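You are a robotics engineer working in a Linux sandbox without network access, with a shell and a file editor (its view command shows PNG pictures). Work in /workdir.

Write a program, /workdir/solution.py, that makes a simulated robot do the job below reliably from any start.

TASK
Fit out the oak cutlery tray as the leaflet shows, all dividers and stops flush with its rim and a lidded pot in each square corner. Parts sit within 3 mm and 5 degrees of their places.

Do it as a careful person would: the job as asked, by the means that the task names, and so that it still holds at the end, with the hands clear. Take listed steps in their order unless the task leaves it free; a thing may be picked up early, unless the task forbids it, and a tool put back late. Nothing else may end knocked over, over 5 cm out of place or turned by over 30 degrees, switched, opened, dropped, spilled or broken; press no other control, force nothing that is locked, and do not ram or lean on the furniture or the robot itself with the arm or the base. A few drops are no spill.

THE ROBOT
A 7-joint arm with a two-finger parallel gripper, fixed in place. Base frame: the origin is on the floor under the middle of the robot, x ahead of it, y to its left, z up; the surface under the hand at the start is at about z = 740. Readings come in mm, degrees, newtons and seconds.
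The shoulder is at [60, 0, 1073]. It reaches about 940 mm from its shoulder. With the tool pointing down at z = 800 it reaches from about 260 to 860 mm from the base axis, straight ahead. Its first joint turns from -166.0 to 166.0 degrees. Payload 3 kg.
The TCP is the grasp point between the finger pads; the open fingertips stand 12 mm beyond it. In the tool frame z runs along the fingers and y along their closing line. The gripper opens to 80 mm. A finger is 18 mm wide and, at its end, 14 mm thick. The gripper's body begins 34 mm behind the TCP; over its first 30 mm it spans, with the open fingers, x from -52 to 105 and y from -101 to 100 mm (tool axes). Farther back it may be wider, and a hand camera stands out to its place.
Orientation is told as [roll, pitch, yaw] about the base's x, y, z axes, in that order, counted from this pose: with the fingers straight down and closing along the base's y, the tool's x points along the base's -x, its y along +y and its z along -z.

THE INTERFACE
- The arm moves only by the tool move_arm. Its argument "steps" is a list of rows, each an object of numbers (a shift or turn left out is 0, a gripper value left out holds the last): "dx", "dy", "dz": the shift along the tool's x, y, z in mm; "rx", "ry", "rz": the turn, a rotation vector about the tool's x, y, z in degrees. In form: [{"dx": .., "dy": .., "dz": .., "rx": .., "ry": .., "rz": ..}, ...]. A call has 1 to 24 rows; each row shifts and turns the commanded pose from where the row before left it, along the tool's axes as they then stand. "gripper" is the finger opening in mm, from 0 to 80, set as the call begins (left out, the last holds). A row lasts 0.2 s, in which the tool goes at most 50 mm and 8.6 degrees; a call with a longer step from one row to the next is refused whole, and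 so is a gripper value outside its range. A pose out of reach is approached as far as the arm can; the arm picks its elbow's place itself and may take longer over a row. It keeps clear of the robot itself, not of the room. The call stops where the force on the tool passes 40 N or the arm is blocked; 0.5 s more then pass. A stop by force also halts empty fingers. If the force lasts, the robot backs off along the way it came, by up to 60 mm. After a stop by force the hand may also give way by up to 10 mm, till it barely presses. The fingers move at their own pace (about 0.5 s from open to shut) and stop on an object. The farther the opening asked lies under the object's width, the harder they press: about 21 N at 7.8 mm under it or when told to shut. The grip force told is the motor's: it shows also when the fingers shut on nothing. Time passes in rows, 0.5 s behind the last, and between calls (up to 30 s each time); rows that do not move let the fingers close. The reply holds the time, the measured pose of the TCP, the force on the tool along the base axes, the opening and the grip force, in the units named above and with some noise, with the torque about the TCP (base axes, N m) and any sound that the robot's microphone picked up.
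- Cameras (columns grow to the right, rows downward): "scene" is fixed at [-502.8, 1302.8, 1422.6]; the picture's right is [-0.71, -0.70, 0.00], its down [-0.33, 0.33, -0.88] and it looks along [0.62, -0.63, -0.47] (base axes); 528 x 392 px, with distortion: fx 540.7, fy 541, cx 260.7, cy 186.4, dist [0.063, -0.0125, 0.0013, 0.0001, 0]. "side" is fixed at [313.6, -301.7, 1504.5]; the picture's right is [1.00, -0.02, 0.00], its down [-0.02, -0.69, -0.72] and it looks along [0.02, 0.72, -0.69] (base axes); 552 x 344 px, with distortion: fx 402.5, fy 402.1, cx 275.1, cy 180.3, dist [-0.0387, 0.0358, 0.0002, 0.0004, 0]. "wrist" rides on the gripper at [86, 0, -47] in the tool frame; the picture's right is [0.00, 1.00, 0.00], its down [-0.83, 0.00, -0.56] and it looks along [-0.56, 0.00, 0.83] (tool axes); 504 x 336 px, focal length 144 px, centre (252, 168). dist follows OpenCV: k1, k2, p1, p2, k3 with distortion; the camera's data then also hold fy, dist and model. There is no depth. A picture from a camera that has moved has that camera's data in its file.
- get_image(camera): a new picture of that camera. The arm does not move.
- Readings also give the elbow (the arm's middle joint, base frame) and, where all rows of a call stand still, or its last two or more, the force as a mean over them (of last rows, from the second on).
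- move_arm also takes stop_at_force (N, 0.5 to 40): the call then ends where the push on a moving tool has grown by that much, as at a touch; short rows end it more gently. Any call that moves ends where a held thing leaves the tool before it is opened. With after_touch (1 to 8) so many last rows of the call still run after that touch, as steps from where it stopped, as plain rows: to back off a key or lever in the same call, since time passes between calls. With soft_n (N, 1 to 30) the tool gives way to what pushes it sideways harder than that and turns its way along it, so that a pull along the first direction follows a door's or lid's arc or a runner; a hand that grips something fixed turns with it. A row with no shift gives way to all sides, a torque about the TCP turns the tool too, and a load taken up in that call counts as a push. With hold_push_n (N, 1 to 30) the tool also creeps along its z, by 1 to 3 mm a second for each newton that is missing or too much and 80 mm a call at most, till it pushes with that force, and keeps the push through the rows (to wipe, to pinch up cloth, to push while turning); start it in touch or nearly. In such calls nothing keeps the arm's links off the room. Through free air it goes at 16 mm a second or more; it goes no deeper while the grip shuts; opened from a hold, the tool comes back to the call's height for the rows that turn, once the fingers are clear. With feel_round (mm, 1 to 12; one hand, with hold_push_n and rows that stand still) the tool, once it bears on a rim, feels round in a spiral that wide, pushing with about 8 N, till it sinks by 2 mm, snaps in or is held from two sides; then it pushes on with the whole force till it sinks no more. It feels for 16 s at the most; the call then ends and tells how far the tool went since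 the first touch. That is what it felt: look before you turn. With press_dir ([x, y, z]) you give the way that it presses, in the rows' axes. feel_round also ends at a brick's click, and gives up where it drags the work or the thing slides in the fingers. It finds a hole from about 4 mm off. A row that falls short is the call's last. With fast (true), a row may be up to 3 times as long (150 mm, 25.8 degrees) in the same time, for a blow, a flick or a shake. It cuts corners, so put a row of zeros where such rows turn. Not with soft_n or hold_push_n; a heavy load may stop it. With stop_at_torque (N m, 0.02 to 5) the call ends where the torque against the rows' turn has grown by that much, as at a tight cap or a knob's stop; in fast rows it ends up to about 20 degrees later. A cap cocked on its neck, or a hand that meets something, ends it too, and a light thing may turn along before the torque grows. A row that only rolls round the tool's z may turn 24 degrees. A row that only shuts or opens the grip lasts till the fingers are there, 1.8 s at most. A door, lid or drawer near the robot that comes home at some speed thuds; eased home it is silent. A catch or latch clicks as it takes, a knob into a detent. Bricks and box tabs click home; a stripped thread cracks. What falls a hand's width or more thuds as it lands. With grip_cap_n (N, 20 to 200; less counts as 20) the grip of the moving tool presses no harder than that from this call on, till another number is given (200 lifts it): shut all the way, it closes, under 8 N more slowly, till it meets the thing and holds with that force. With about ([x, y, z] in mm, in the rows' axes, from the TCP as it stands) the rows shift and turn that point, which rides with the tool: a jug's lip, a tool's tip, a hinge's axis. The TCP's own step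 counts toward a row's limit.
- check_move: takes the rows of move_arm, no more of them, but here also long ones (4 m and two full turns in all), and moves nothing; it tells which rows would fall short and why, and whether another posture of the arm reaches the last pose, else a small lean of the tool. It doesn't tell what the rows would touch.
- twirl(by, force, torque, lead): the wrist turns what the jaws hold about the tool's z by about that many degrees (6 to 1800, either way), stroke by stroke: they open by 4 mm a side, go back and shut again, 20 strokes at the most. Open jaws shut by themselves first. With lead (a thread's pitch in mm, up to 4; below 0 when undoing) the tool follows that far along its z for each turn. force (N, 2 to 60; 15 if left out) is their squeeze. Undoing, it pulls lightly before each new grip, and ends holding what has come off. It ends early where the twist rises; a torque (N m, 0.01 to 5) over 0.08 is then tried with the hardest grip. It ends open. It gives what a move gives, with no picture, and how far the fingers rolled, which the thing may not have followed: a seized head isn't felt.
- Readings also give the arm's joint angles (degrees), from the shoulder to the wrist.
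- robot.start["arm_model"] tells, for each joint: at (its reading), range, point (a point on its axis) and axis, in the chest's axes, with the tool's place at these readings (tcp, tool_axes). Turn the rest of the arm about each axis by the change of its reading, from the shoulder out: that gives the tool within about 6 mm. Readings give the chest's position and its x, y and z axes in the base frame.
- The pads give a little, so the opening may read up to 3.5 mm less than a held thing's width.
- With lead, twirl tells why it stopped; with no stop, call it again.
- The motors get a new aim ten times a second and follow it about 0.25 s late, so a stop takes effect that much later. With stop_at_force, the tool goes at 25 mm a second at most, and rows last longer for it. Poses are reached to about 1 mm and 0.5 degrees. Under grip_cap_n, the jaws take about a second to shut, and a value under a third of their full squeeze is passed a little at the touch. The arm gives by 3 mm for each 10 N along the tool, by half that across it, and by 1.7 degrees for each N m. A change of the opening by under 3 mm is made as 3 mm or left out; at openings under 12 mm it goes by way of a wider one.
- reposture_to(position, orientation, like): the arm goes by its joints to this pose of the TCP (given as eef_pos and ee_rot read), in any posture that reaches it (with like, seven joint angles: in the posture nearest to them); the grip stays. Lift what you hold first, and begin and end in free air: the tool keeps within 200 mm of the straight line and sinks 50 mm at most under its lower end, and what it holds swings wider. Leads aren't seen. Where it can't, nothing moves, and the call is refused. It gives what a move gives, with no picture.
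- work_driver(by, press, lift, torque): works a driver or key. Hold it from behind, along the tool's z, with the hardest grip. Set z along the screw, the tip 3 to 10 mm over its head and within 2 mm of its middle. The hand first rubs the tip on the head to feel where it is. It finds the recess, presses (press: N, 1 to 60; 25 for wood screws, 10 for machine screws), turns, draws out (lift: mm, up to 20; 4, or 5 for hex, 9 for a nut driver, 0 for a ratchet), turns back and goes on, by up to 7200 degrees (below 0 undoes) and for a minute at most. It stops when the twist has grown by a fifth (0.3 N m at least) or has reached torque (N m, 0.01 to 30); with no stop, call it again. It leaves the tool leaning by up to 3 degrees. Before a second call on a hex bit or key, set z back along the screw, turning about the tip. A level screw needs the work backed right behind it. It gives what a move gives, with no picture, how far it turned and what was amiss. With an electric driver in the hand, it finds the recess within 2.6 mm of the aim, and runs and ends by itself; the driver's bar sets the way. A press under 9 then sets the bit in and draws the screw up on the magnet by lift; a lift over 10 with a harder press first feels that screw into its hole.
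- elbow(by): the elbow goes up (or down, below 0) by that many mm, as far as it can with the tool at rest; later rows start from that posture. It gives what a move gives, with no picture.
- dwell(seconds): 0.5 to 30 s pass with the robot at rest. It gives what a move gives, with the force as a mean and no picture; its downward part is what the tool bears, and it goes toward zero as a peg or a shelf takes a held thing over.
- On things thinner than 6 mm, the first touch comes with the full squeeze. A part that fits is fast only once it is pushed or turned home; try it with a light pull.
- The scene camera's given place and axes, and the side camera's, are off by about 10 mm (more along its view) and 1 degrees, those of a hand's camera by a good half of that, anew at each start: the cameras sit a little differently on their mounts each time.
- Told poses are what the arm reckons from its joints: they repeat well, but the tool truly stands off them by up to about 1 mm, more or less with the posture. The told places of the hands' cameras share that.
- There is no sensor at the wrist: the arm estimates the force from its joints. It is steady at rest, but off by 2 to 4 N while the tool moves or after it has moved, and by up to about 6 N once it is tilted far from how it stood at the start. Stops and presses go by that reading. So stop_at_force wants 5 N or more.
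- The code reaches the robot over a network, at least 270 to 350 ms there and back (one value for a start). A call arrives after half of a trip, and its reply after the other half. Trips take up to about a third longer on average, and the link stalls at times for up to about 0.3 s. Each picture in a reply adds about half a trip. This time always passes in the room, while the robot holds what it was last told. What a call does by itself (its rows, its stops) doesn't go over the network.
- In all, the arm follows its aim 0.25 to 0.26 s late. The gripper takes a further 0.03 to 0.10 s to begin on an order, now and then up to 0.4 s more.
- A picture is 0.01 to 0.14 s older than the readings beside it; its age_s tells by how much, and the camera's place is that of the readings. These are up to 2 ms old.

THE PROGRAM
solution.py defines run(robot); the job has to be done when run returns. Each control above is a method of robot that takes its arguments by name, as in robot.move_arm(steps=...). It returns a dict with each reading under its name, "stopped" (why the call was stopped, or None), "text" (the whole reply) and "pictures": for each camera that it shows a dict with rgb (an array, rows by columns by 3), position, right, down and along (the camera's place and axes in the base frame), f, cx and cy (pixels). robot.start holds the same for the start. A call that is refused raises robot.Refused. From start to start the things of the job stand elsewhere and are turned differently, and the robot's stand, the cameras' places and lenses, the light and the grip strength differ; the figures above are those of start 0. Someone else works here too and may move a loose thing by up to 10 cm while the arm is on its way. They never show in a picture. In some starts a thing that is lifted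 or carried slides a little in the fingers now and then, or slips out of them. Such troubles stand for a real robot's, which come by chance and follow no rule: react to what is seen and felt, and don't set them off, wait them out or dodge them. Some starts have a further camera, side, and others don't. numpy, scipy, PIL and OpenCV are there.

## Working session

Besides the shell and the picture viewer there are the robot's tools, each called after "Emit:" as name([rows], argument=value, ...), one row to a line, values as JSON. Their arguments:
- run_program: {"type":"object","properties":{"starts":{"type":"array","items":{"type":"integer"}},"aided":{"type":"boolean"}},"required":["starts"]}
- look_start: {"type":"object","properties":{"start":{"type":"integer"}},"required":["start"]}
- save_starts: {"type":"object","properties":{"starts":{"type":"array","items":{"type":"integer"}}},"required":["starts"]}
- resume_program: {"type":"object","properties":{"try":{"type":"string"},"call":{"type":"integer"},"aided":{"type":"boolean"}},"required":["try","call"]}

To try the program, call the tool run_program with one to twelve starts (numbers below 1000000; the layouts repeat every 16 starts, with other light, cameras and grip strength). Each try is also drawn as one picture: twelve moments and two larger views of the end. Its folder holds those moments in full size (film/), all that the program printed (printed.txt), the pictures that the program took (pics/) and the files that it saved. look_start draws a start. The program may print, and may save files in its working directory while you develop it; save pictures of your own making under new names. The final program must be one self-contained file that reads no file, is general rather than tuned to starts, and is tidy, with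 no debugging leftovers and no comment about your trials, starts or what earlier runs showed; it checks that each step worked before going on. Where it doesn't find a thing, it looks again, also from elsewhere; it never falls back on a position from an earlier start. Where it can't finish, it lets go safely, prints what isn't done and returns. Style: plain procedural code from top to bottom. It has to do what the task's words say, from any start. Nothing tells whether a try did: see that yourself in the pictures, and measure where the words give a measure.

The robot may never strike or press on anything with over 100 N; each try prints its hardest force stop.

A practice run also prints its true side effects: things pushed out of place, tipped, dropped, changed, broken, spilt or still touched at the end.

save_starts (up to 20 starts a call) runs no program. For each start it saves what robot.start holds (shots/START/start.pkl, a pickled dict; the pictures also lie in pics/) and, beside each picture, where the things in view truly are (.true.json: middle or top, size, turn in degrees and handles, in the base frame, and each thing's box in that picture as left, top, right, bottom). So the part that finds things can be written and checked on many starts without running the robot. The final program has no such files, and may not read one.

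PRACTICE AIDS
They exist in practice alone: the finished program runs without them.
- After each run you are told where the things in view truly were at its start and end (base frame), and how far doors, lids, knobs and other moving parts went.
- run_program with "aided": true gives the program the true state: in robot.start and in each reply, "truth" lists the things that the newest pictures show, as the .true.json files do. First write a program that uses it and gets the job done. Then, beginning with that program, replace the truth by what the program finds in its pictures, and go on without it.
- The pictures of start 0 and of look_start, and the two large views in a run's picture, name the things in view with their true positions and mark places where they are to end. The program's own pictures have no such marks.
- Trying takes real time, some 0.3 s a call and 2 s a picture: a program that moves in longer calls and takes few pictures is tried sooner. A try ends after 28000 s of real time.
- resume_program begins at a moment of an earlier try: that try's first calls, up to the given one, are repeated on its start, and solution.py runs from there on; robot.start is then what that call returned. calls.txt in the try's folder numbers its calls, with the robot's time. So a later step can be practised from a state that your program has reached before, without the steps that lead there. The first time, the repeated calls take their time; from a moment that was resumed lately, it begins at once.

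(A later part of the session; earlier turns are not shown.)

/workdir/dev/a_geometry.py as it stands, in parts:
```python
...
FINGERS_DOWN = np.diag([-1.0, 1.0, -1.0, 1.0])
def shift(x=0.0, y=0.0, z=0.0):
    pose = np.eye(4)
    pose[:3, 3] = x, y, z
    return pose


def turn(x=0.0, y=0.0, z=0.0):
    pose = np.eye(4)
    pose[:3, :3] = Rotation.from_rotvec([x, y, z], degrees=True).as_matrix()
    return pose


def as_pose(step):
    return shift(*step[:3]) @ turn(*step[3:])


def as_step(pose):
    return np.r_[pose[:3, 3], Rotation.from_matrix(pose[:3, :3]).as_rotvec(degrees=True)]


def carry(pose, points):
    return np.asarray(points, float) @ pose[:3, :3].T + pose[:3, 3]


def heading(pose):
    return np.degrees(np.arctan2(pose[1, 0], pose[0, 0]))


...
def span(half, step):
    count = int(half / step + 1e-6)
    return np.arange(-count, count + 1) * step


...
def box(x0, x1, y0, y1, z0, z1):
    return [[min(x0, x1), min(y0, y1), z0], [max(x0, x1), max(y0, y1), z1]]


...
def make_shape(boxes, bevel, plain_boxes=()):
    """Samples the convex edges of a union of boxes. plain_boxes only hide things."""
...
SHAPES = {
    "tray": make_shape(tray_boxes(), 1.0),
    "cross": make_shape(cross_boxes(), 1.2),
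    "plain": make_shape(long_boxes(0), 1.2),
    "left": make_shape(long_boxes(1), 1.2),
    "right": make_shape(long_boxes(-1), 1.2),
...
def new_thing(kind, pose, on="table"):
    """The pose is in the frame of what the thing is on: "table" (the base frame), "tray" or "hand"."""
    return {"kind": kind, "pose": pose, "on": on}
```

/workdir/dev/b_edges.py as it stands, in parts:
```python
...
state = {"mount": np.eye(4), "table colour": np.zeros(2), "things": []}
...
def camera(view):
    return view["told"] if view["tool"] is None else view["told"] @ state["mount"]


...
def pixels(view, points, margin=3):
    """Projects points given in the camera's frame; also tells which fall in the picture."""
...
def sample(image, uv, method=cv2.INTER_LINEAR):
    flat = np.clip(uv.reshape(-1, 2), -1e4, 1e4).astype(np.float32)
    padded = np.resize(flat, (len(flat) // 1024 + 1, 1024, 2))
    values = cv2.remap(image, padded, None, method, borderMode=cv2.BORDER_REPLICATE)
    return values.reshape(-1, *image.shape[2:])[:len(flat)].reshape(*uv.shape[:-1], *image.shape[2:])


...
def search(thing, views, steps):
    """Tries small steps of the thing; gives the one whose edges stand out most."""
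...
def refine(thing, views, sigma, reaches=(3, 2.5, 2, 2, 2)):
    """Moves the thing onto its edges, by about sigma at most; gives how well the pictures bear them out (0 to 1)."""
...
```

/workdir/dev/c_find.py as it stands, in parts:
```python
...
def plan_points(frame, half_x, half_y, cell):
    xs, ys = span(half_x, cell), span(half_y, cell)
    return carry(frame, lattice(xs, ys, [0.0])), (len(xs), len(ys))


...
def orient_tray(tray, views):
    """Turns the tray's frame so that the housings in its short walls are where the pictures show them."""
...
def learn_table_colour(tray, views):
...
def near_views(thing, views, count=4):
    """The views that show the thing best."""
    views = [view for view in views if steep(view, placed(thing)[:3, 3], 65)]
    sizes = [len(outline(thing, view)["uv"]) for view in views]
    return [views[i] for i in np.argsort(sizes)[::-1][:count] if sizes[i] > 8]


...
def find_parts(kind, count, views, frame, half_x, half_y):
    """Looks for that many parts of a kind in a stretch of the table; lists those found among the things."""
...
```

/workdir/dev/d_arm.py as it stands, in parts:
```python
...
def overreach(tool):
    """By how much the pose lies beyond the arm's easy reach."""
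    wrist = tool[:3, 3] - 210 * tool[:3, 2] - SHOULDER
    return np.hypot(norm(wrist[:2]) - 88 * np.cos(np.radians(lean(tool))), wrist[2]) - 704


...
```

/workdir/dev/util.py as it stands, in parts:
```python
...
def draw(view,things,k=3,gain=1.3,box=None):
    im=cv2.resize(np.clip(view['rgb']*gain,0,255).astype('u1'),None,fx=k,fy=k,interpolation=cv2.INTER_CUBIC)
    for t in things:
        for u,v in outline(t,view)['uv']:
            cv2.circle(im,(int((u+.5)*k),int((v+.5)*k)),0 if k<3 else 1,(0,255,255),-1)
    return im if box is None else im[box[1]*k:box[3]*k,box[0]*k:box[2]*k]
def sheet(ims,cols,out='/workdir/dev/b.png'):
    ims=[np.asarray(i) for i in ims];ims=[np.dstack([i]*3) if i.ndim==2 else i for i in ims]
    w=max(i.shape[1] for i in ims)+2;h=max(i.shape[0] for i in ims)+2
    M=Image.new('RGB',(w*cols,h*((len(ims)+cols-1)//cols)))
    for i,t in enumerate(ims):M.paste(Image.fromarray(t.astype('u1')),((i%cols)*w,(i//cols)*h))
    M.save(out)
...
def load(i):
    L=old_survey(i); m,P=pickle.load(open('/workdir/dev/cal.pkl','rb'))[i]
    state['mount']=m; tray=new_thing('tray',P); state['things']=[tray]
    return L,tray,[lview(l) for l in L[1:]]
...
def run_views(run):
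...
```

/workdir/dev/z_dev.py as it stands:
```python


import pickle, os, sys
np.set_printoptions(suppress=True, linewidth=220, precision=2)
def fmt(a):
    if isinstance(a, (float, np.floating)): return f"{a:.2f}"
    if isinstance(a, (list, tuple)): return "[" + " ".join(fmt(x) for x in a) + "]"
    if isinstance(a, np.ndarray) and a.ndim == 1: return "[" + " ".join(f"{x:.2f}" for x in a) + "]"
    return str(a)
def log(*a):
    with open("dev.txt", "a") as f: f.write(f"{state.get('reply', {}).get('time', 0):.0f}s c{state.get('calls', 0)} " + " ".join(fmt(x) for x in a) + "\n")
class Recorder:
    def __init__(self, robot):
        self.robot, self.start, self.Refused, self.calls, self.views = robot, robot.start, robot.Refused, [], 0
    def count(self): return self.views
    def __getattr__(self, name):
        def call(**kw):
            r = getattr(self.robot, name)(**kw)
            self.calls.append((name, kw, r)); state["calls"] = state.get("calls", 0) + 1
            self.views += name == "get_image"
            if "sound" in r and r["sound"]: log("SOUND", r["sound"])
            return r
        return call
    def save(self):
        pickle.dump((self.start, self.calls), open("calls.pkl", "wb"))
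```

```bash
cd /workdir/dev; cat > calls.py <<'E'
import sys,pickle,numpy as np
np.set_printoptions(suppress=True,precision=1,linewidth=200)
run,a,b=sys.argv[1],int(sys.argv[2]),int(sys.argv[3]); pat=sys.argv[4] if len(sys.argv)>4 else None
start,calls=pickle.load(open(f'/workdir/runs/{run}/calls.pkl','rb'))
n=0
for k,(name,kw,r) in enumerate(calls,1):
    if a<=k<=b:
        if name=='get_image':
            print(k,'image',n,[(t['centre'],t['yaw'],t['tilt']) for t in r.get('truth',[]) if pat and pat in t['name']])
        else:
            st=kw.get('steps',[])
            print(k,name,len(st),{x:y for x,y in kw.items() if x!='steps'},r['time'],r['eef_pos'],r['ee_rot'],r['gripper_width'],r['gripper_force'],r['ft_force'],(r['stopped'] or '')[:50],[ (x,r[x]) for x in r if 'sound' in x or 'heard' in x])
    n+=name=='get_image'
E
python3 calls.py 012_start5 73 78 cross; python3 calls.py 012_start1 73 96 cross; grep -n -e stopped -e 'pot' ../runs/012_start0/dev.txt | cut -c1-200; python3 - <<'E'
import pickle
start,calls=pickle.load(open('/workdir/runs/012_start1/calls.pkl','rb'))
print(calls[84][2]['text']); print(calls[84][2].keys())
E
```

```text
73 move_arm 1 {} 146.7 [457.2, 422.1, 808.8] [-0.1, 0.0, 44.9] 23.9 0.1 [1.3, -1.1, 1.2]  []
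74 move_arm 1 {'stop_at_force': 10} 148.9 [456.7, 422.2, 777.2] [0.0, 0.0, 44.9] 23.9 0.0 [1.1, -0.9, 1.6]  []
75 move_arm 3 {'gripper': 0} 150.6 [456.7, 422.2, 777.3] [0.0, -0.1, 44.9] 8.0 38.8 [0.6, -0.9, 1.7]  []
76 move_arm 4 {} 152.0 [456.7, 421.9, 836.1] [0.0, -0.1, 44.9] 0.0 30.4 [0.7, -0.3, -0.6] stopped in row 4: the held thing left the tool; th []
77 dwell 0 {'seconds': 0.5} 153.3 [456.8, 422.0, 835.7] [0.0, 0.0, 44.9] 0.0 29.8 [0.6, -0.4, -0.1]  []
78 image 24 [([456.0, 422.0, 766.0], 45.0, 0)]
73 move_arm 1 {} 145.9 [669.8, -175.8, 809.3] [0.0, -0.1, 0.3] 24.3 0.1 [1.1, 2.3, -1.6]  []
74 move_arm 1 {'stop_at_force': 10} 148.0 [669.5, -176.0, 776.8] [0.0, -0.1, 0.3] 24.3 0.0 [1.3, 1.8, -0.1]  []
75 move_arm 3 {'gripper': 0} 149.7 [669.5, -175.9, 776.8] [0.0, -0.1, -0.2] 8.1 32.1 [-0.7, 2.1, 1.2]  []
76 move_arm 4 {} 151.3 [668.8, -176.0, 846.5] [0.1, -0.1, -0.2] 8.1 32.2 [1.4, 1.0, -2.4]  []
77 dwell 0 {'seconds': 0.5} 152.6 [669.4, -176.4, 846.5] [0.0, -0.1, -0.2] 8.1 31.8 [0.6, 0.6, -3.0]  []
78 image 24 [([671.0, -176.0, 836.0], 0.0, 0)]
79 move_arm 18 {} 158.3 [721.8, 20.9, 848.3] [-0.3, 0.0, 89.9] 8.1 32.1 [1.1, 2.3, -2.3]  []
80 dwell 0 {'seconds': 0.5} 159.6 [721.5, 20.6, 848.2] [-0.2, -0.1, 89.9] 8.1 31.9 [1.6, 2.0, -2.1]  []
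81 image 25 [([722.0, 22.0, 837.0], 90.0, 0)]
82 move_arm 1 {} 161.1 [710.4, 36.0, 843.0] [-0.3, 0.0, 89.9] 0.0 5.4 [2.2, 0.4, -2.3]  []
83 dwell 0 {'seconds': 0.5} 162.4 [709.9, 36.2, 842.4] [-0.2, -0.1, 89.9] 0.0 22.3 [2.0, 0.4, -1.3]  []
84 image 26 [([710.0, 40.0, 791.0], 90.0, 8)]
85 move_arm 1 {} 163.7 [711.0, 37.9, 842.4] [-0.2, -0.1, 89.9] 0.0 22.4 [1.2, -0.4, 0.2] stopped in row 1: the held thing left the tool; th []
86 dwell 0 {'seconds': 0.5} 165.0 [711.2, 37.5, 842.1] [-0.3, -0.1, 89.9] 0.0 22.2 [0.5, 0.3, 0.6]  []
87 image 27 [([710.0, 40.0, 791.0], 90.0, 8)]
88 move_arm 3 {} 169.0 [723.4, 49.2, 827.0] [-0.2, -1.2, 89.9] 0.0 22.8 [0.7, 1.3, -0.5]  []
89 move_arm 1 {} 170.0 [721.4, 46.5, 828.6] [-0.2, -1.1, 89.0] 0.0 23.0 [0.6, 0.9, -1.0]  []
90 move_arm 3 {} 171.4 [723.6, 48.5, 826.9] [-0.2, -1.2, 90.1] 0.0 22.9 [1.7, -0.1, -1.4]  []
91 move_arm 1 {} 172.4 [721.7, 47.3, 829.1] [-0.3, -1.1, 89.0] 0.0 22.7 [1.7, 1.0, -2.0]  []
92 move_arm 3 {} 173.8 [723.5, 49.3, 826.8] [-0.2, -1.2, 90.1] 0.0 22.6 [2.1, 0.1, -0.7]  []
93 move_arm 5 {'stop_at_force': 8} 175.4 [724.1, 49.0, 825.2] [-0.2, -1.1, 90.1] 0.0 22.4 [1.2, 0.3, 1.6] stopped in row 4: the force on the tool changed by []
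94 dwell 0 {'seconds': 0.5} 176.8 [723.3, 49.4, 825.0] [-0.2, -1.1, 90.1] 0.0 22.7 [1.1, 0.7, 0.6]  []
95 image 28 [([710.0, 41.0, 791.0], 90.0, 8)]
96 move_arm 2 {} 178.6 [723.3, 49.4, 836.7] [-0.2, -1.2, 90.0] 0.0 22.4 [1.1, 1.9, -1.1]  []
1:0s c0 stopped: None [0.00 0.00 0.00] [57.20 472.90 1003.10]
10:132s c69 pot [[0.41 0.61 0.81 454 98] [0.40 0.60 0.76 355 40] [0.03 0.23 0.51 199 -60] [0.00 0.25 0.07 303 -121]]
13:132s c69 [[tray 0] [cross 90] [left 90] [right 90] [plain 90] [plain 90] [pot 49] [pot 52] [stop 0] [stop 1] [lid 81] [lid 8]]
113:517s c318 pre-grasp pot 79 0.57 [0.29 0.05 -0.40 -0.00 0.11 -0.47]
117:525s c325 stopped: stopped in row 6: the held thing left the tool; the commanded pose is now the measured one [1.80 -2.30 0.30] [525.00 318.70 910.80]
119:538s c333 hover pot 83 0.22 [-6.49 1.16 -7.09 -0.16 -1.31 0.21] 0.56 [0.10 -0.11 -0.80 0.28 -0.00 -0.25]
125:562s c353 hover pot 87 0.26 [21.47 -1.82 -12.75 -0.15 -10.02 0.08] 0.58 [0.17 0.05 0.12 0.11 -0.00 -0.06]
131:583s c369 hover pot 91 0.27 [5.04 -1.03 -11.55 -0.11 -2.47 0.18] 0.55 [-0.69 0.29 -0.59 -0.28 0.01 0.23]
137:600s c383 hover pot 95 0.26 [2.26 -0.91 0.28 -0.04 -1.51 -0.04] 0.61 [-0.03 0.06 -0.38 -0.04 0.12 0.03]
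time: 163.7
eef_pos: [711.0, 37.9, 842.4]
ee_rot: [-0.2, -0.1, 89.9]
ft_force: [1.2, -0.4, 0.2]
ft_torque: [0.25, 0.19, 0.12]
gripper_width: 0.0
gripper_force: 22.4
joint angles: [-38.6, 48.4, 48.0, 101.2, -45.2, 51.4, -60.2]
elbow: [312.2, -121.9, 1240.9]
joints allow a turn about the tool's z of: [230.0, -160.0]
chest position: [-0.1, -0.1, 1073.1]
chest axes: [[1.0, -0.0001, 0.0001], [0.0001, 1.0, 0.0], [-0.0001, 0.0, 1.0]]
stopped in row 1: the held thing left the tool; the commanded pose is now the measured one
dict_keys(['stopped', 'text', 'time', 'eef_pos', 'ee_rot', 'ft_force', 'ft_torque', 'gripper_width', 'gripper_force', 'joint angles', 'elbow', "joints allow a turn about the tool's z of", 'chest position', 'chest axes', 'stopped in row 1', 'truth', 'pictures'])
```

```bash
cd /workdir/dev; cat > t.py <<'E'
from util import *
V=run_views('012_start1')
ims=[V[i]['rgb'] for i in (25,26,27,28,34,37)]
sheet([np.clip(i*1.2,0,255) for i in ims],3)
E
python3 t.py
```

```text
(no output)
```

View /workdir/dev/b.png

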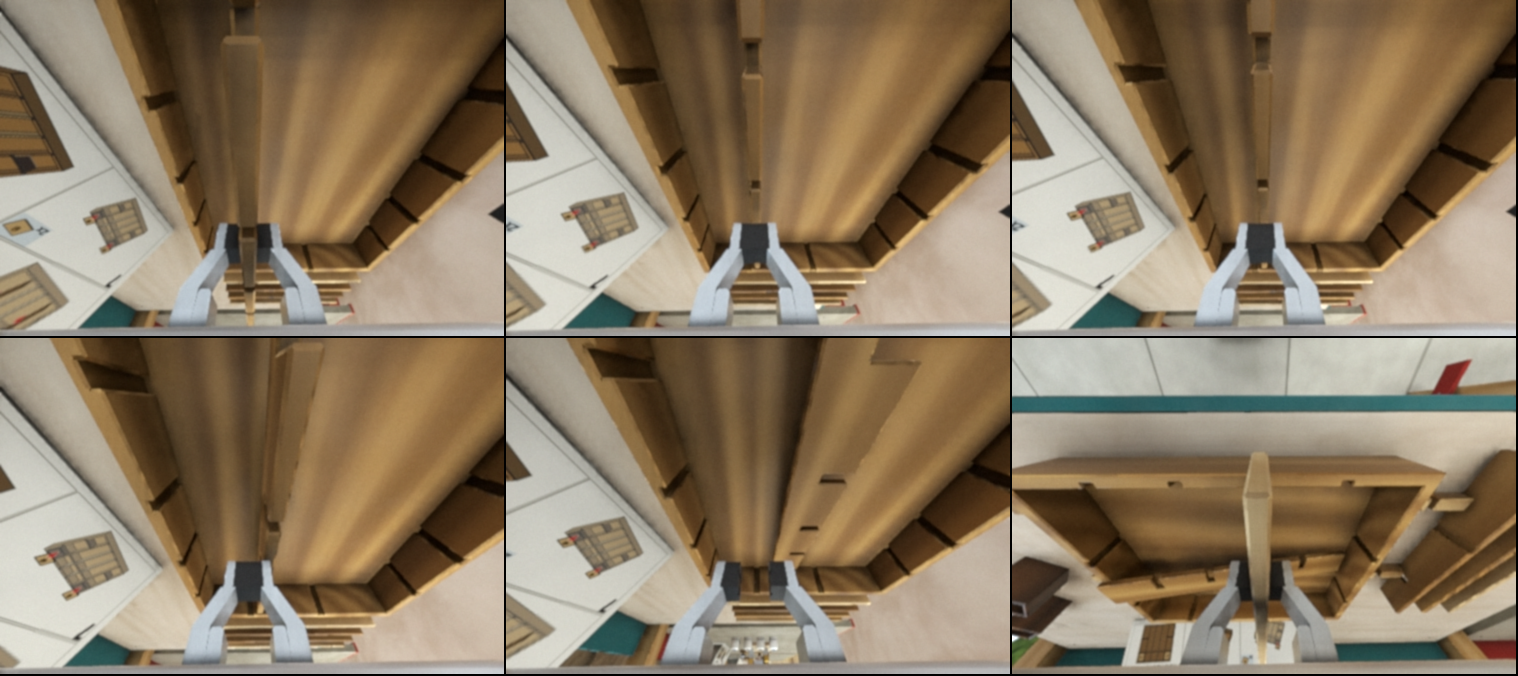

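```bash
cd /workdir/dev; cat > t.py <<'E'
from util import *
V=run_views('012_start6')
start,calls=pickle.load(open('/workdir/runs/012_start6/calls.pkl','rb'))
for t in calls[-1][2]['truth']:
    if 'pot' in t['name']: print(t)
ims=[draw(V[i],[],6,1.3,(190,120,320,240)) for i in (95,96,99,100,105,112)]
sheet(ims,3)
E
python3 t.py
```

```text
{'name': 'walnut pot', 'centre': [757.0, 281.0, 774.0], 'size': [56.0, 56.0, 56.0], 'yaw': -90.0, 'tilt': 0, 'foot_top_z': [746.0, 802.0]}
{'name': 'pot lid', 'centre': [757.0, 281.0, 808.0], 'size': [56.0, 56.0, 26.0], 'yaw': -90.0, 'tilt': 0, 'foot_top_z': [795.0, 822.0]}
{'name': 'walnut pot', 'centre': [758.0, 20.0, 774.0], 'size': [56.0, 56.0, 56.0], 'yaw': 0.0, 'tilt': 0, 'foot_top_z': [746.0, 802.0]}
{'name': 'pot lid', 'centre': [758.0, 20.0, 808.0], 'size': [56.0, 56.0, 26.0], 'yaw': -180.0, 'tilt': 0, 'foot_top_z': [795.0, 822.0]}
```

View /workdir/dev/b.png

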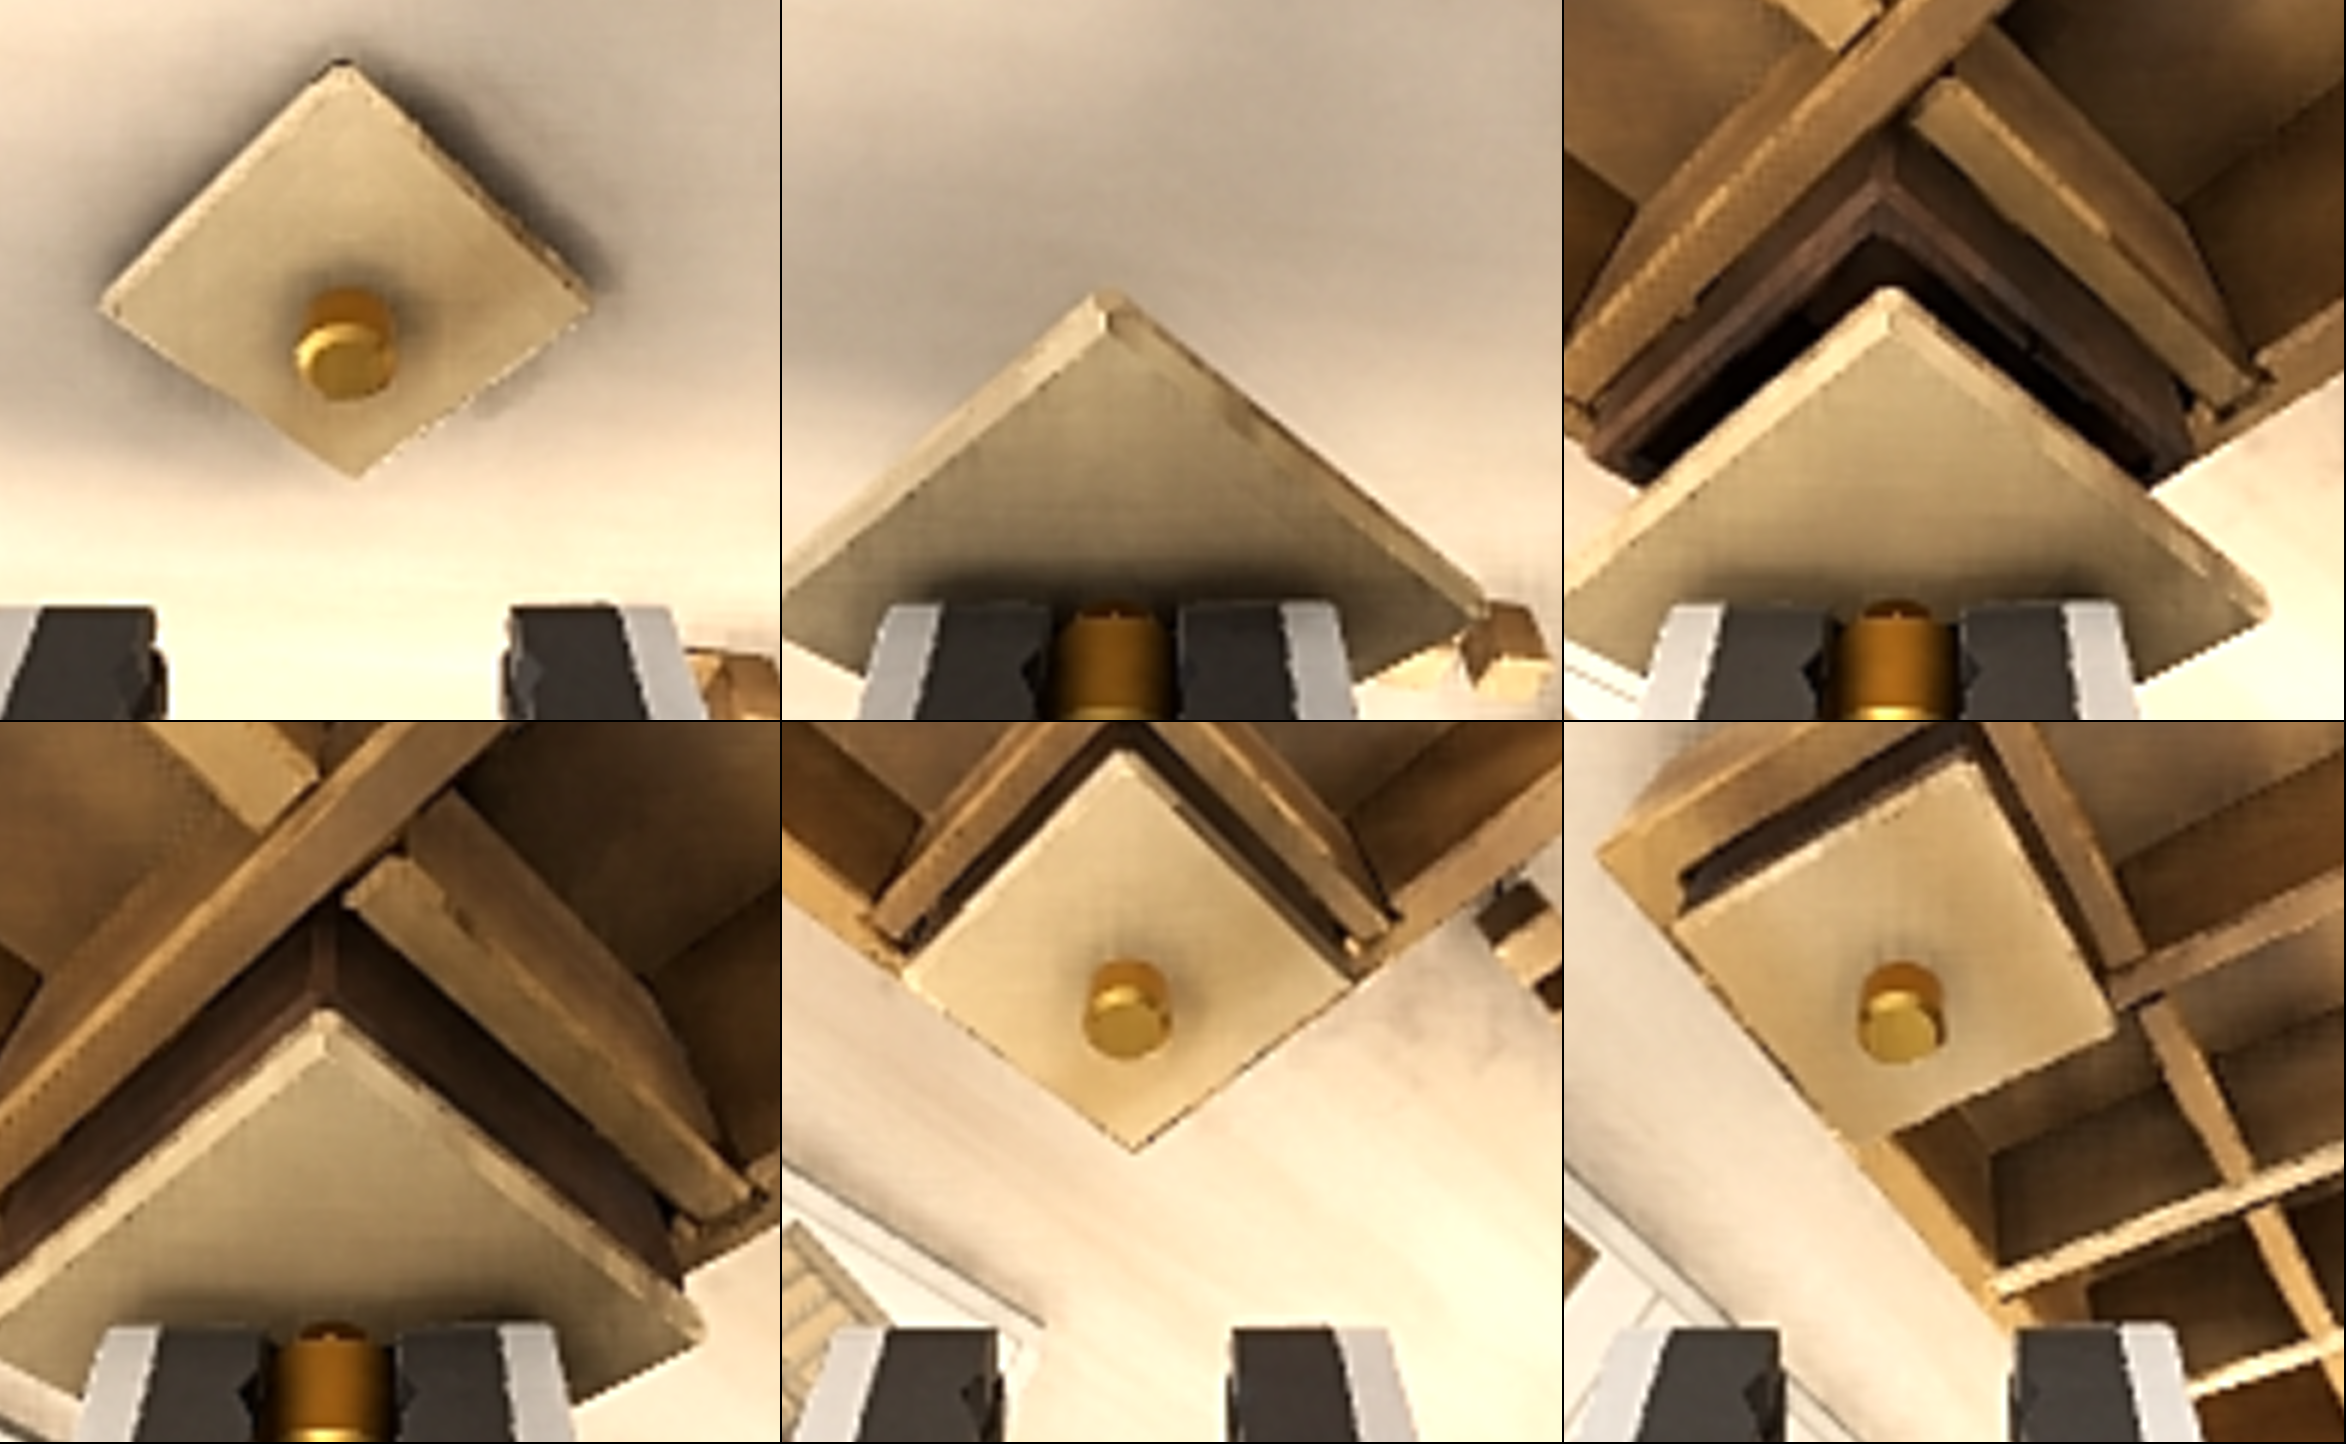

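```bash
cd /workdir/dev; cat > t.py <<'E'
from util import *
import re
def tray_of(run):
    l=[x for x in open(f'/workdir/runs/{run}/dev.txt') if ' tray ' in x][-1]
    a=[np.array(g.split(),float) for g in re.findall(r'\[([^\]]*)\]',l)]
    return as_pose(a[0]),as_pose(a[1])
D=[]
for run,pre,held in (('012_start6',(95,106),((96,97,98,99),(107,108,109,110))),('012_start3',(95,102),((96,97,98,99),(103,104,105,106)))):
    m,T=tray_of(run); V=run_views(run); state.update(mount=m,things=[]); state['table colour']=np.zeros(2)
    tray=new_thing('tray',T); orient_tray(tray,V[:7]); state.update(tray=tray,things=[tray]); learn_table_colour(tray,V[:7])
    f=find_parts('lid',2,V[7:19],tray['pose']@shift(0,70),620,280)
    for i in pre:
        p=min(f,key=lambda t:norm(t['pose'][:2,3]-V[i]['tool'][:2,3]))
        D.append((m,tray,p['pose'],near_views(p,V[7:19],6)+[V[i]]))
for lo,hi,bev in [(5,10,1),(6,10,1),(6,11,1),(6.5,10.5,1),(6.5,11.5,1),(6.5,11.5,1.5),(7,12,1),(7,12,1.5),(6.5,12.5,1),(6.5,12.5,1.5),(7,11,1),(6.5,10.5,.6),(6.5,11.5,.6)]:
    SHAPES['lid']=make_shape([box(-28,28,-28,28,lo,hi)],bev,[box(-6.5,6.5,-6.5,6.5,hi,26.5)])
    out=[]
    for m,tray,P,vs in D:
        state['mount']=m; p=new_thing('lid',shift(*P[:2,3],740)@turn(z=heading(P))); state['things']=[tray,p]
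        s=refine(p,vs,(3,3,.01,.01,.01,3)); s2=refine(p,vs,(3,3,3,.01,.01,3)); out+=[s,s2,p['pose'][2,3]-740]
    print(lo,hi,bev,np.array(out))
E
python3 t.py
```

```text
lid [[0.34 0.54 0.54 522 -99] [0.33 0.53 0.51 324 -47] [0.00 0.48 0.00 -153 301] [0.00 0.36 0.00 202 -39]]
lid [[0.37 0.57 0.59 516 -46] [0.02 0.58 0.13 297 15] [0.00 0.32 0.00 -576 -205] [0.00 0.45 0.00 -87 254]]
5 10 1 [0.47 0.54 1.81 0.53 0.52 1.23 0.55 0.56 1.67 0.52 0.54 1.82]
6 10 1 [0.49 0.56 1.86 0.52 0.53 1.38 0.56 0.57 1.77 0.53 0.57 1.86]
6 11 1 [0.54 0.53 0.83 0.52 0.51 0.24 0.59 0.55 0.68 0.54 0.54 0.87]
6.5 10.5 1 [0.54 0.56 1.38 0.52 0.53 0.9  0.55 0.57 1.28 0.54 0.57 1.39]
6.5 11.5 1 [ 0.54  0.53  0.36  0.51  0.51 -0.23  0.55  0.55  0.19  0.54  0.54  0.39]
6.5 11.5 1.5 [0.55 0.56 0.98 0.55 0.55 0.43 0.56 0.56 0.78 0.57 0.58 1.  ]
7 12 1 [ 0.52  0.52 -0.07  0.48  0.51 -0.69  0.54  0.54 -0.21  0.54  0.54 -0.07]
7 12 1.5 [ 0.56  0.56  0.49  0.55  0.55 -0.03  0.57  0.57  0.41  0.58  0.58  0.53]
6.5 12.5 1 [ 0.48  0.5  -0.61  0.44  0.53 -1.41  0.51  0.56 -0.78  0.5   0.54 -0.61]
6.5 12.5 1.5 [ 0.52  0.52  0.02  0.5   0.53 -0.7   0.54  0.54 -0.09  0.55  0.55 -0.  ]
7 11 1 [0.55 0.56 0.89 0.54 0.53 0.44 0.57 0.57 0.8  0.56 0.58 0.9 ]
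6.5 10.5 0.6 [0.53 0.53 0.94 0.51 0.51 0.36 0.58 0.57 0.83 0.54 0.55 0.94]
6.5 11.5 0.6 [ 0.51  0.51 -0.07  0.46  0.52 -0.83  0.55  0.57 -0.24  0.53  0.53 -0.08]
```

```bash
cd /workdir/dev; cat >> util.py <<'E'
import re
def tray_of(run):
    l=[x for x in open(f'/workdir/runs/{run}/dev.txt') if re.search(r'c\d+ tray ',x)][-1]
    a=[np.array(g.split(),float) for g in re.findall(r'\[([^\]]*)\]',l)]
    return as_pose(a[0]),as_pose(a[1])
def setup(run):
    m,T=tray_of(run); V=run_views(run); state.update(mount=m,things=[]); state['table colour']=np.zeros(2)
    tray=new_thing('tray',T); orient_tray(tray,V[:7]); state.update(tray=tray,things=[tray]); learn_table_colour(tray,V[:7])
    return V,tray
def rect(view,frame,hx,hy,cell,gain=1.2):
    pts,size=plan_points(frame,hx,hy,cell)
    uv,seen=pixels(view,carry(inv(camera(view)),pts))
    im=(sample(view['rgb'],uv,cv2.INTER_CUBIC)*seen[:,None]*gain).reshape(*size,3).transpose(1,0,2)[::-1].clip(0,255).astype('u1').copy()
    for k in span(max(hx,hy),20):
        c=(255,0,0) if k==0 else (0,160,255)
        x=int(round((k+hx)/cell)); y=int(round((hy-k)/cell))
        if 0<=x<im.shape[1]: im[::4,x]=c
        if 0<=y<im.shape[0]: im[y,::4]=c
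    return im
E
cat > t.py <<'E'
from util import *
V,tray=setup('012_start6'); T=tray['pose']
ims=[rect(V[55],T@shift(-295,-13,16),120,120,.4),rect(V[56],T@shift(-295,-13,16),120,120,.4),rect(V[24],T@shift(225,16,16),120,160,.5),rect(V[71],T@shift(340,-135,16),100,100,.35),rect(V[79],T@shift(300,-60,16),150,150,.5),rect(V[72],T@shift(340,-135,16),100,100,.35)]
sheet(ims,3)
E
python3 t.py
```

```text
(no output)
```

View /workdir/dev/b.png

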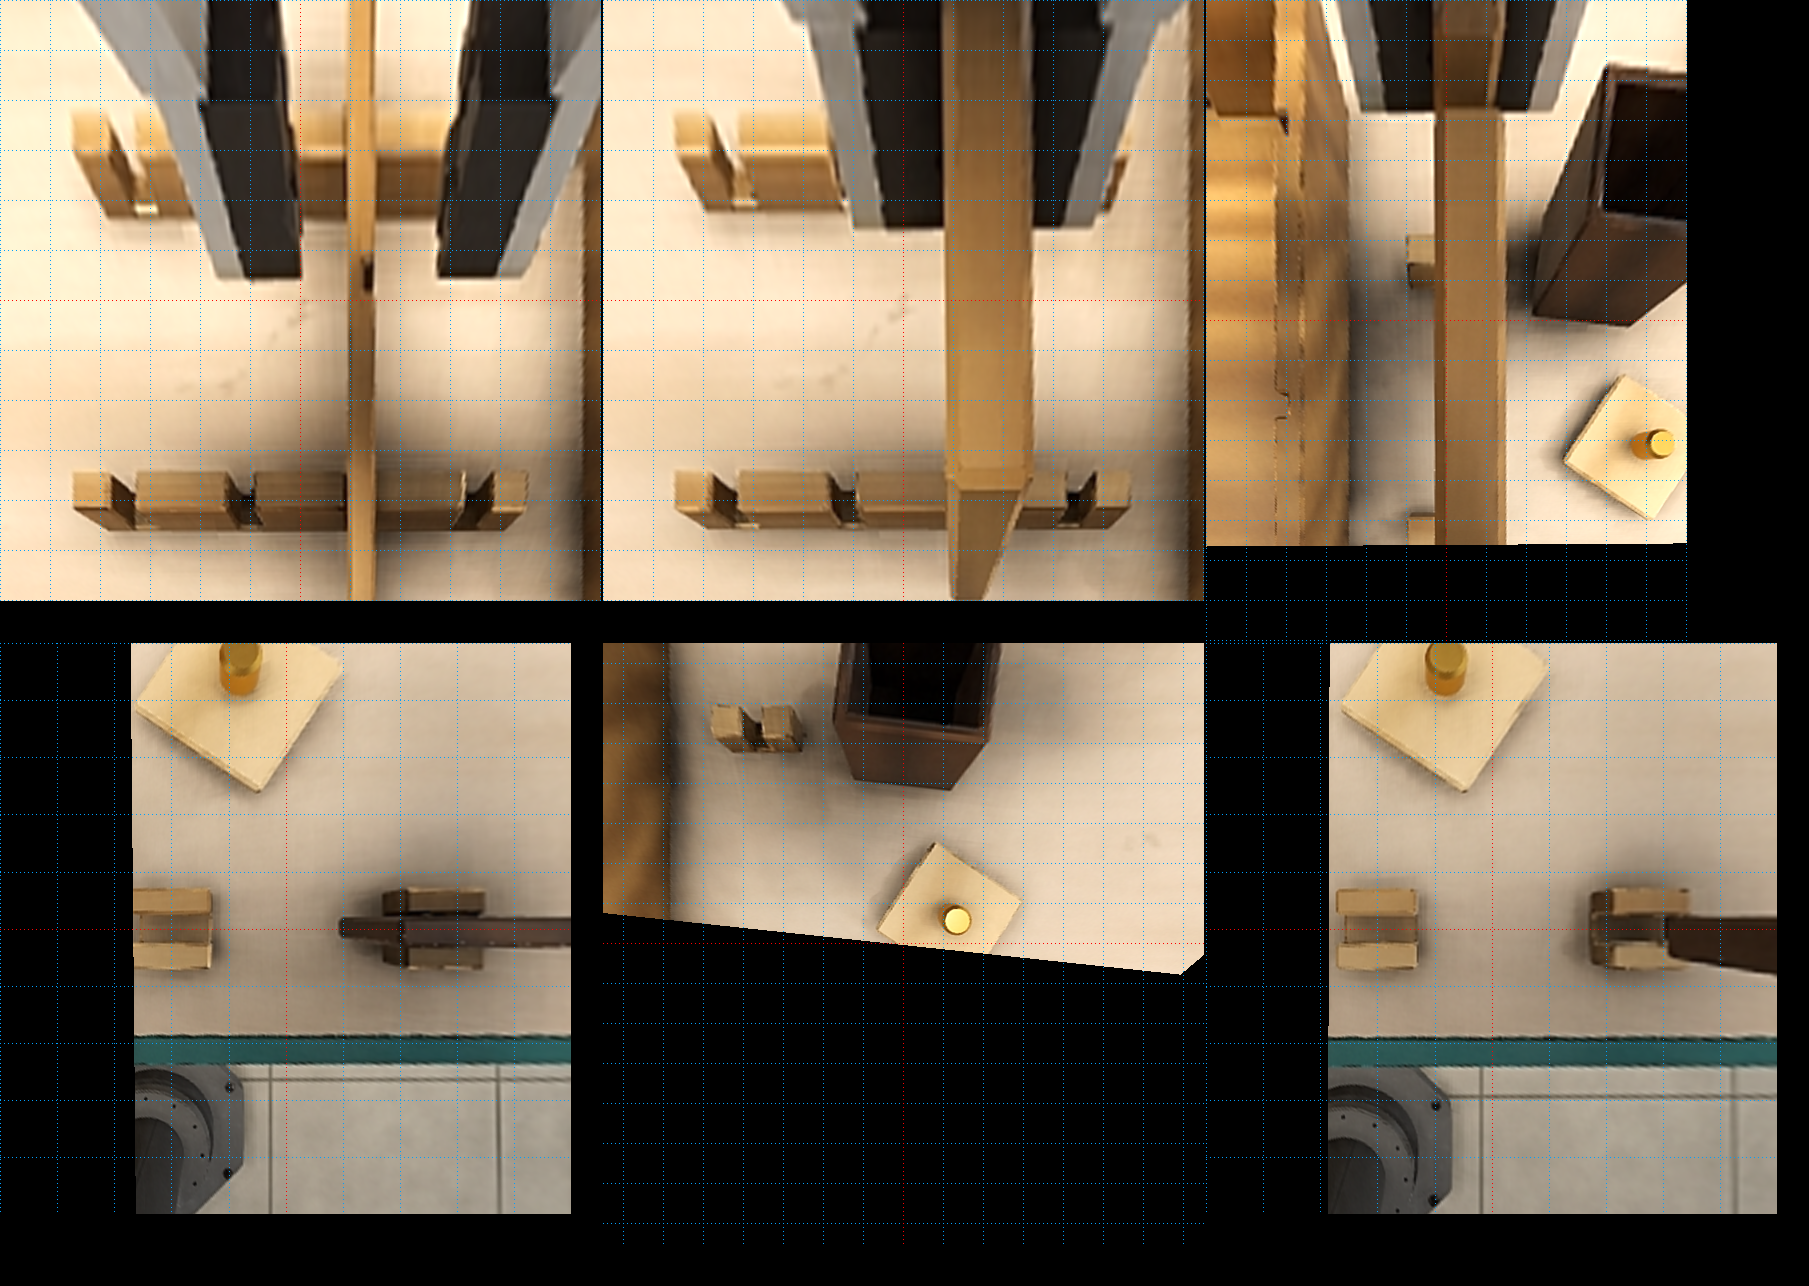

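```bash
cd /workdir/dev; cat > ik.py <<'E'
from util import *
start,calls=pickle.load(open('/workdir/runs/012_start6/calls.pkl','rb'))
AM=start['arm_model']
if __name__=='__main__':
    print(AM); print(start.keys())
    print([t for t in calls[-1][2]['truth'] if 'leaf' in t['name']])
    print(calls[77][0],calls[77][2].keys())
E
python3 ik.py; grep -rl check_move /workdir/runs/*/solution.py | head
```

```text
{'at': [6.25, -27.19, -45.69, 137.32, -21.32, 64.05, -26.39], 'range': [[-164.0, 164.0], [-99.0, 99.0], [-164.0, 164.0], [6.0, 174.0], [-164.0, 164.0], [-33.0, 179.0], [-209.0, 119.0]], 'point': [[60.0, 0.0, 0.0], [60.0, 0.0, 0.0], [-83.5, -15.7, 281.1], [-26.1, -68.8, 307.4], [299.9, -264.1, 208.5], [299.9, -264.1, 208.5], [378.8, -303.3, 101.5]], 'axis': [[0.0, 0.0, 1.0], [-0.1088, 0.9941, 0.0], [-0.4542, -0.0497, 0.8895], [0.5567, 0.7637, 0.3269], [0.8054, -0.3997, -0.4376], [0.4446, 0.8957, 0.0], [0.0, 0.0, -1.0]], 'slides': [False, False, False, False, False, False, False], 'tcp': [378.8, -303.3, 1.5], 'tool_axes': [[-1.0, 0.0002, 0.0], [0.0002, 1.0, 0.0], [0.0, 0.0, -1.0]]}
dict_keys(['stopped', 'text', 'time', 'eef_pos', 'ee_rot', 'ft_force', 'ft_torque', 'gripper_width', 'gripper_force', 'joint angles', 'elbow', 'chest position', 'chest axes', 'truth', 'pictures', 'arm_model'])
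[{'name': 'leaflet', 'centre': [996.0, 173.0, 873.0], 'size': [420.0, 193.0, 265.0], 'yaw': -91.0, 'tilt': 0, 'foot_top_z': [740.0, 1005.0]}]
get_image dict_keys(['stopped', 'text', 'taken', 'truth', 'pictures'])
/workdir/runs/005_start10/solution.py
```

```bash
cd /workdir/dev; cat > t.py <<'E'
from ik import *
from scipy.optimize import least_squares
A=np.array(AM['axis']);Pn=np.array(AM['point']);q0=np.array(AM['at']);R=np.array(AM['range'])
T0=np.eye(4);T0[:3,:3]=np.array(AM['tool_axes']).T;T0[:3,3]=AM['tcp']
def fk(q):
    M=np.eye(4)
    for a,p,d in zip(A,Pn,q-q0): M=M@shift(*p)@turn(*(a*d))@shift(*-p)
    return shift(z=1073)@M@T0
def solve(T,q):
    f=lambda x:np.r_[as_step(inv(T)@fk(x))*[1,1,1,4,4,4],0.01*(x-q)]
    r=least_squares(f,q,bounds=(R[:,0]+4,R[:,1]-4),max_nfev=30)
    return r.x,norm(r.fun[:6])
def tool(r,z,tw,pitch): return shift(60+r,0,740+z)@turn(z=tw)@FINGERS_DOWN@turn(y=pitch)
print('camera up for pitch',tool(500,0,0,45)[2,0])
qs=np.array([0,10,0,120,0,40,-45.])
for r in (400,520,640,760):
  for z,pitch in ((40,-35),(40,55),(150,90)):
    out=[]
    for tw in range(-105,196,30):
        q=qs
        for s in (0,.33,.66,1): q,e=solve(tool(r*s+520*(1-s),z,tw*s,0),q)
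        for s in (.33,.66,1): q,e=solve(tool(r,z,tw,pitch*s),q)
        out.append(f"{tw}:{'ok' if e<1 else 'X '}{'+' if overreach(tool(r,z,tw,pitch))<=0 else '-'}{q[4]:.0f}/{q[5]:.0f}/{q[6]:.0f}")
    print(r,z,pitch,' '.join(out))
E
time python3 t.py
```

```text
camera up for pitch 0.7071067811865476
400 40 -35 -105:ok+19/33/110 -75:ok+29/10/81 -45:ok+44/-25/36 -15:ok+155/22/-98 15:X +0/-29/-35 45:ok+-22/-22/-57 75:ok+-3/8/-100 105:ok+11/32/-131 135:ok+3/49/-147 165:ok+-11/58/-160 195:ok+-24/62/-174
400 40 55 -105:ok+84/65/13 -75:ok+54/69/14 -45:ok+32/79/10 -15:ok+13/84/1 15:ok+-4/82/-10 45:ok+-22/74/-18 75:ok+-42/60/-22 105:ok+-76/51/-16 135:ok+-117/54/-9 165:ok+-160/57/-18 195:X +-160/31/-137
400 150 90 -105:ok+77/99/13 -75:ok+50/104/20 -45:ok+31/118/18 -15:ok+12/129/6 15:ok+-10/129/-10 45:ok+-29/116/-22 75:ok+-48/101/-21 105:ok+-76/96/-13 135:ok+-108/95/-7 165:ok+-143/86/10 195:X +-111/-20/-205
520 40 -35 -105:ok+19/43/106 -75:ok+17/18/84 -45:ok+40/-10/35 -15:X +0/-29/29 15:X +0/-29/-29 45:ok+19/-10/-87 75:ok+15/17/-108 105:ok+12/42/-127 135:ok+-1/60/-141 165:ok+-14/72/-157 195:ok+-25/75/-176
520 40 55 -105:ok+84/66/25 -75:ok+52/75/25 -45:ok+30/89/19 -15:ok+12/99/6 15:ok+-3/98/-12 45:ok+-19/85/-26 75:ok+-39/66/-32 105:ok+-68/48/-29 135:ok+-111/39/-16 165:ok+-156/46/-22 195:X +-160/31/-121
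520 150 90 -105:ok+86/99/23 -75:ok+53/105/32 -45:ok-38/129/32 -15:X -1/156/35 15:X --1/156/-36 45:ok--31/126/-37 75:ok+-51/103/-34 105:ok+-74/83/-25 135:ok+-113/81/-12 165:ok+-160/85/-9 195:X +-160/12/-124
640 40 -35 -105:ok+14/55/108 -75:ok+10/28/86 -45:ok+17/2/52 -15:ok+25/-18/-0 15:ok+5/-18/-32 45:ok+25/3/-86 75:ok+17/29/-104 105:ok+9/55/-122 135:ok+-1/76/-139 165:ok+-14/91/-160 195:ok+-28/94/-181
640 40 55 -105:ok+77/64/38 -75:ok+49/82/38 -45:ok-30/110/33 -15:X -0/119/16 15:X --0/119/-16 45:ok--16/108/-37 75:ok+-33/75/-44 105:ok+-55/48/-45 135:ok+-94/24/-29 165:ok+-150/37/-35 195:ok+-157/23/-108
640 150 90 -105:ok+86/92/34 -75:ok-58/110/47 -45:X -9/131/65 -15:X -0/145/42 15:X --1/145/-42 45:X --10/131/-65 75:ok--53/108/-49 105:ok+-79/85/-35 135:ok+-110/67/-18 165:ok+-160/72/-11 195:X +-160/10/-117
760 40 -35 -105:X -2/84/114 -75:ok+6/44/88 -45:ok+10/17/57 -15:ok+14/-2/12 15:ok+19/-2/-41 45:ok+17/17/-74 75:ok+16/45/-98 105:X -2/84/-115 135:X -0/92/-139 165:X --0/96/-166 195:X --0/96/-194
760 40 55 -105:ok-69/66/55 -75:X -4/89/64 -45:X -0/99/44 -15:X --0/106/17 15:X --0/106/-17 45:X --1/99/-44 75:X --3/89/-64 105:ok--42/55/-62 135:ok+-65/20/-56 165:ok+-137/20/-40 195:ok+-139/11/-118
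760 150 90 -105:ok-85/88/50 -75:X -20/102/72 -45:X -8/116/69 -15:X -1/131/47 15:X --2/131/-46 45:X --7/116/-69 75:X --18/102/-72 105:ok--67/78/-52 135:ok+-109/61/-29 165:ok+-160/60/-16 195:X +-160/2/-112
real	0m40.725s
user	0m40.500s
sys	0m0.099s
```

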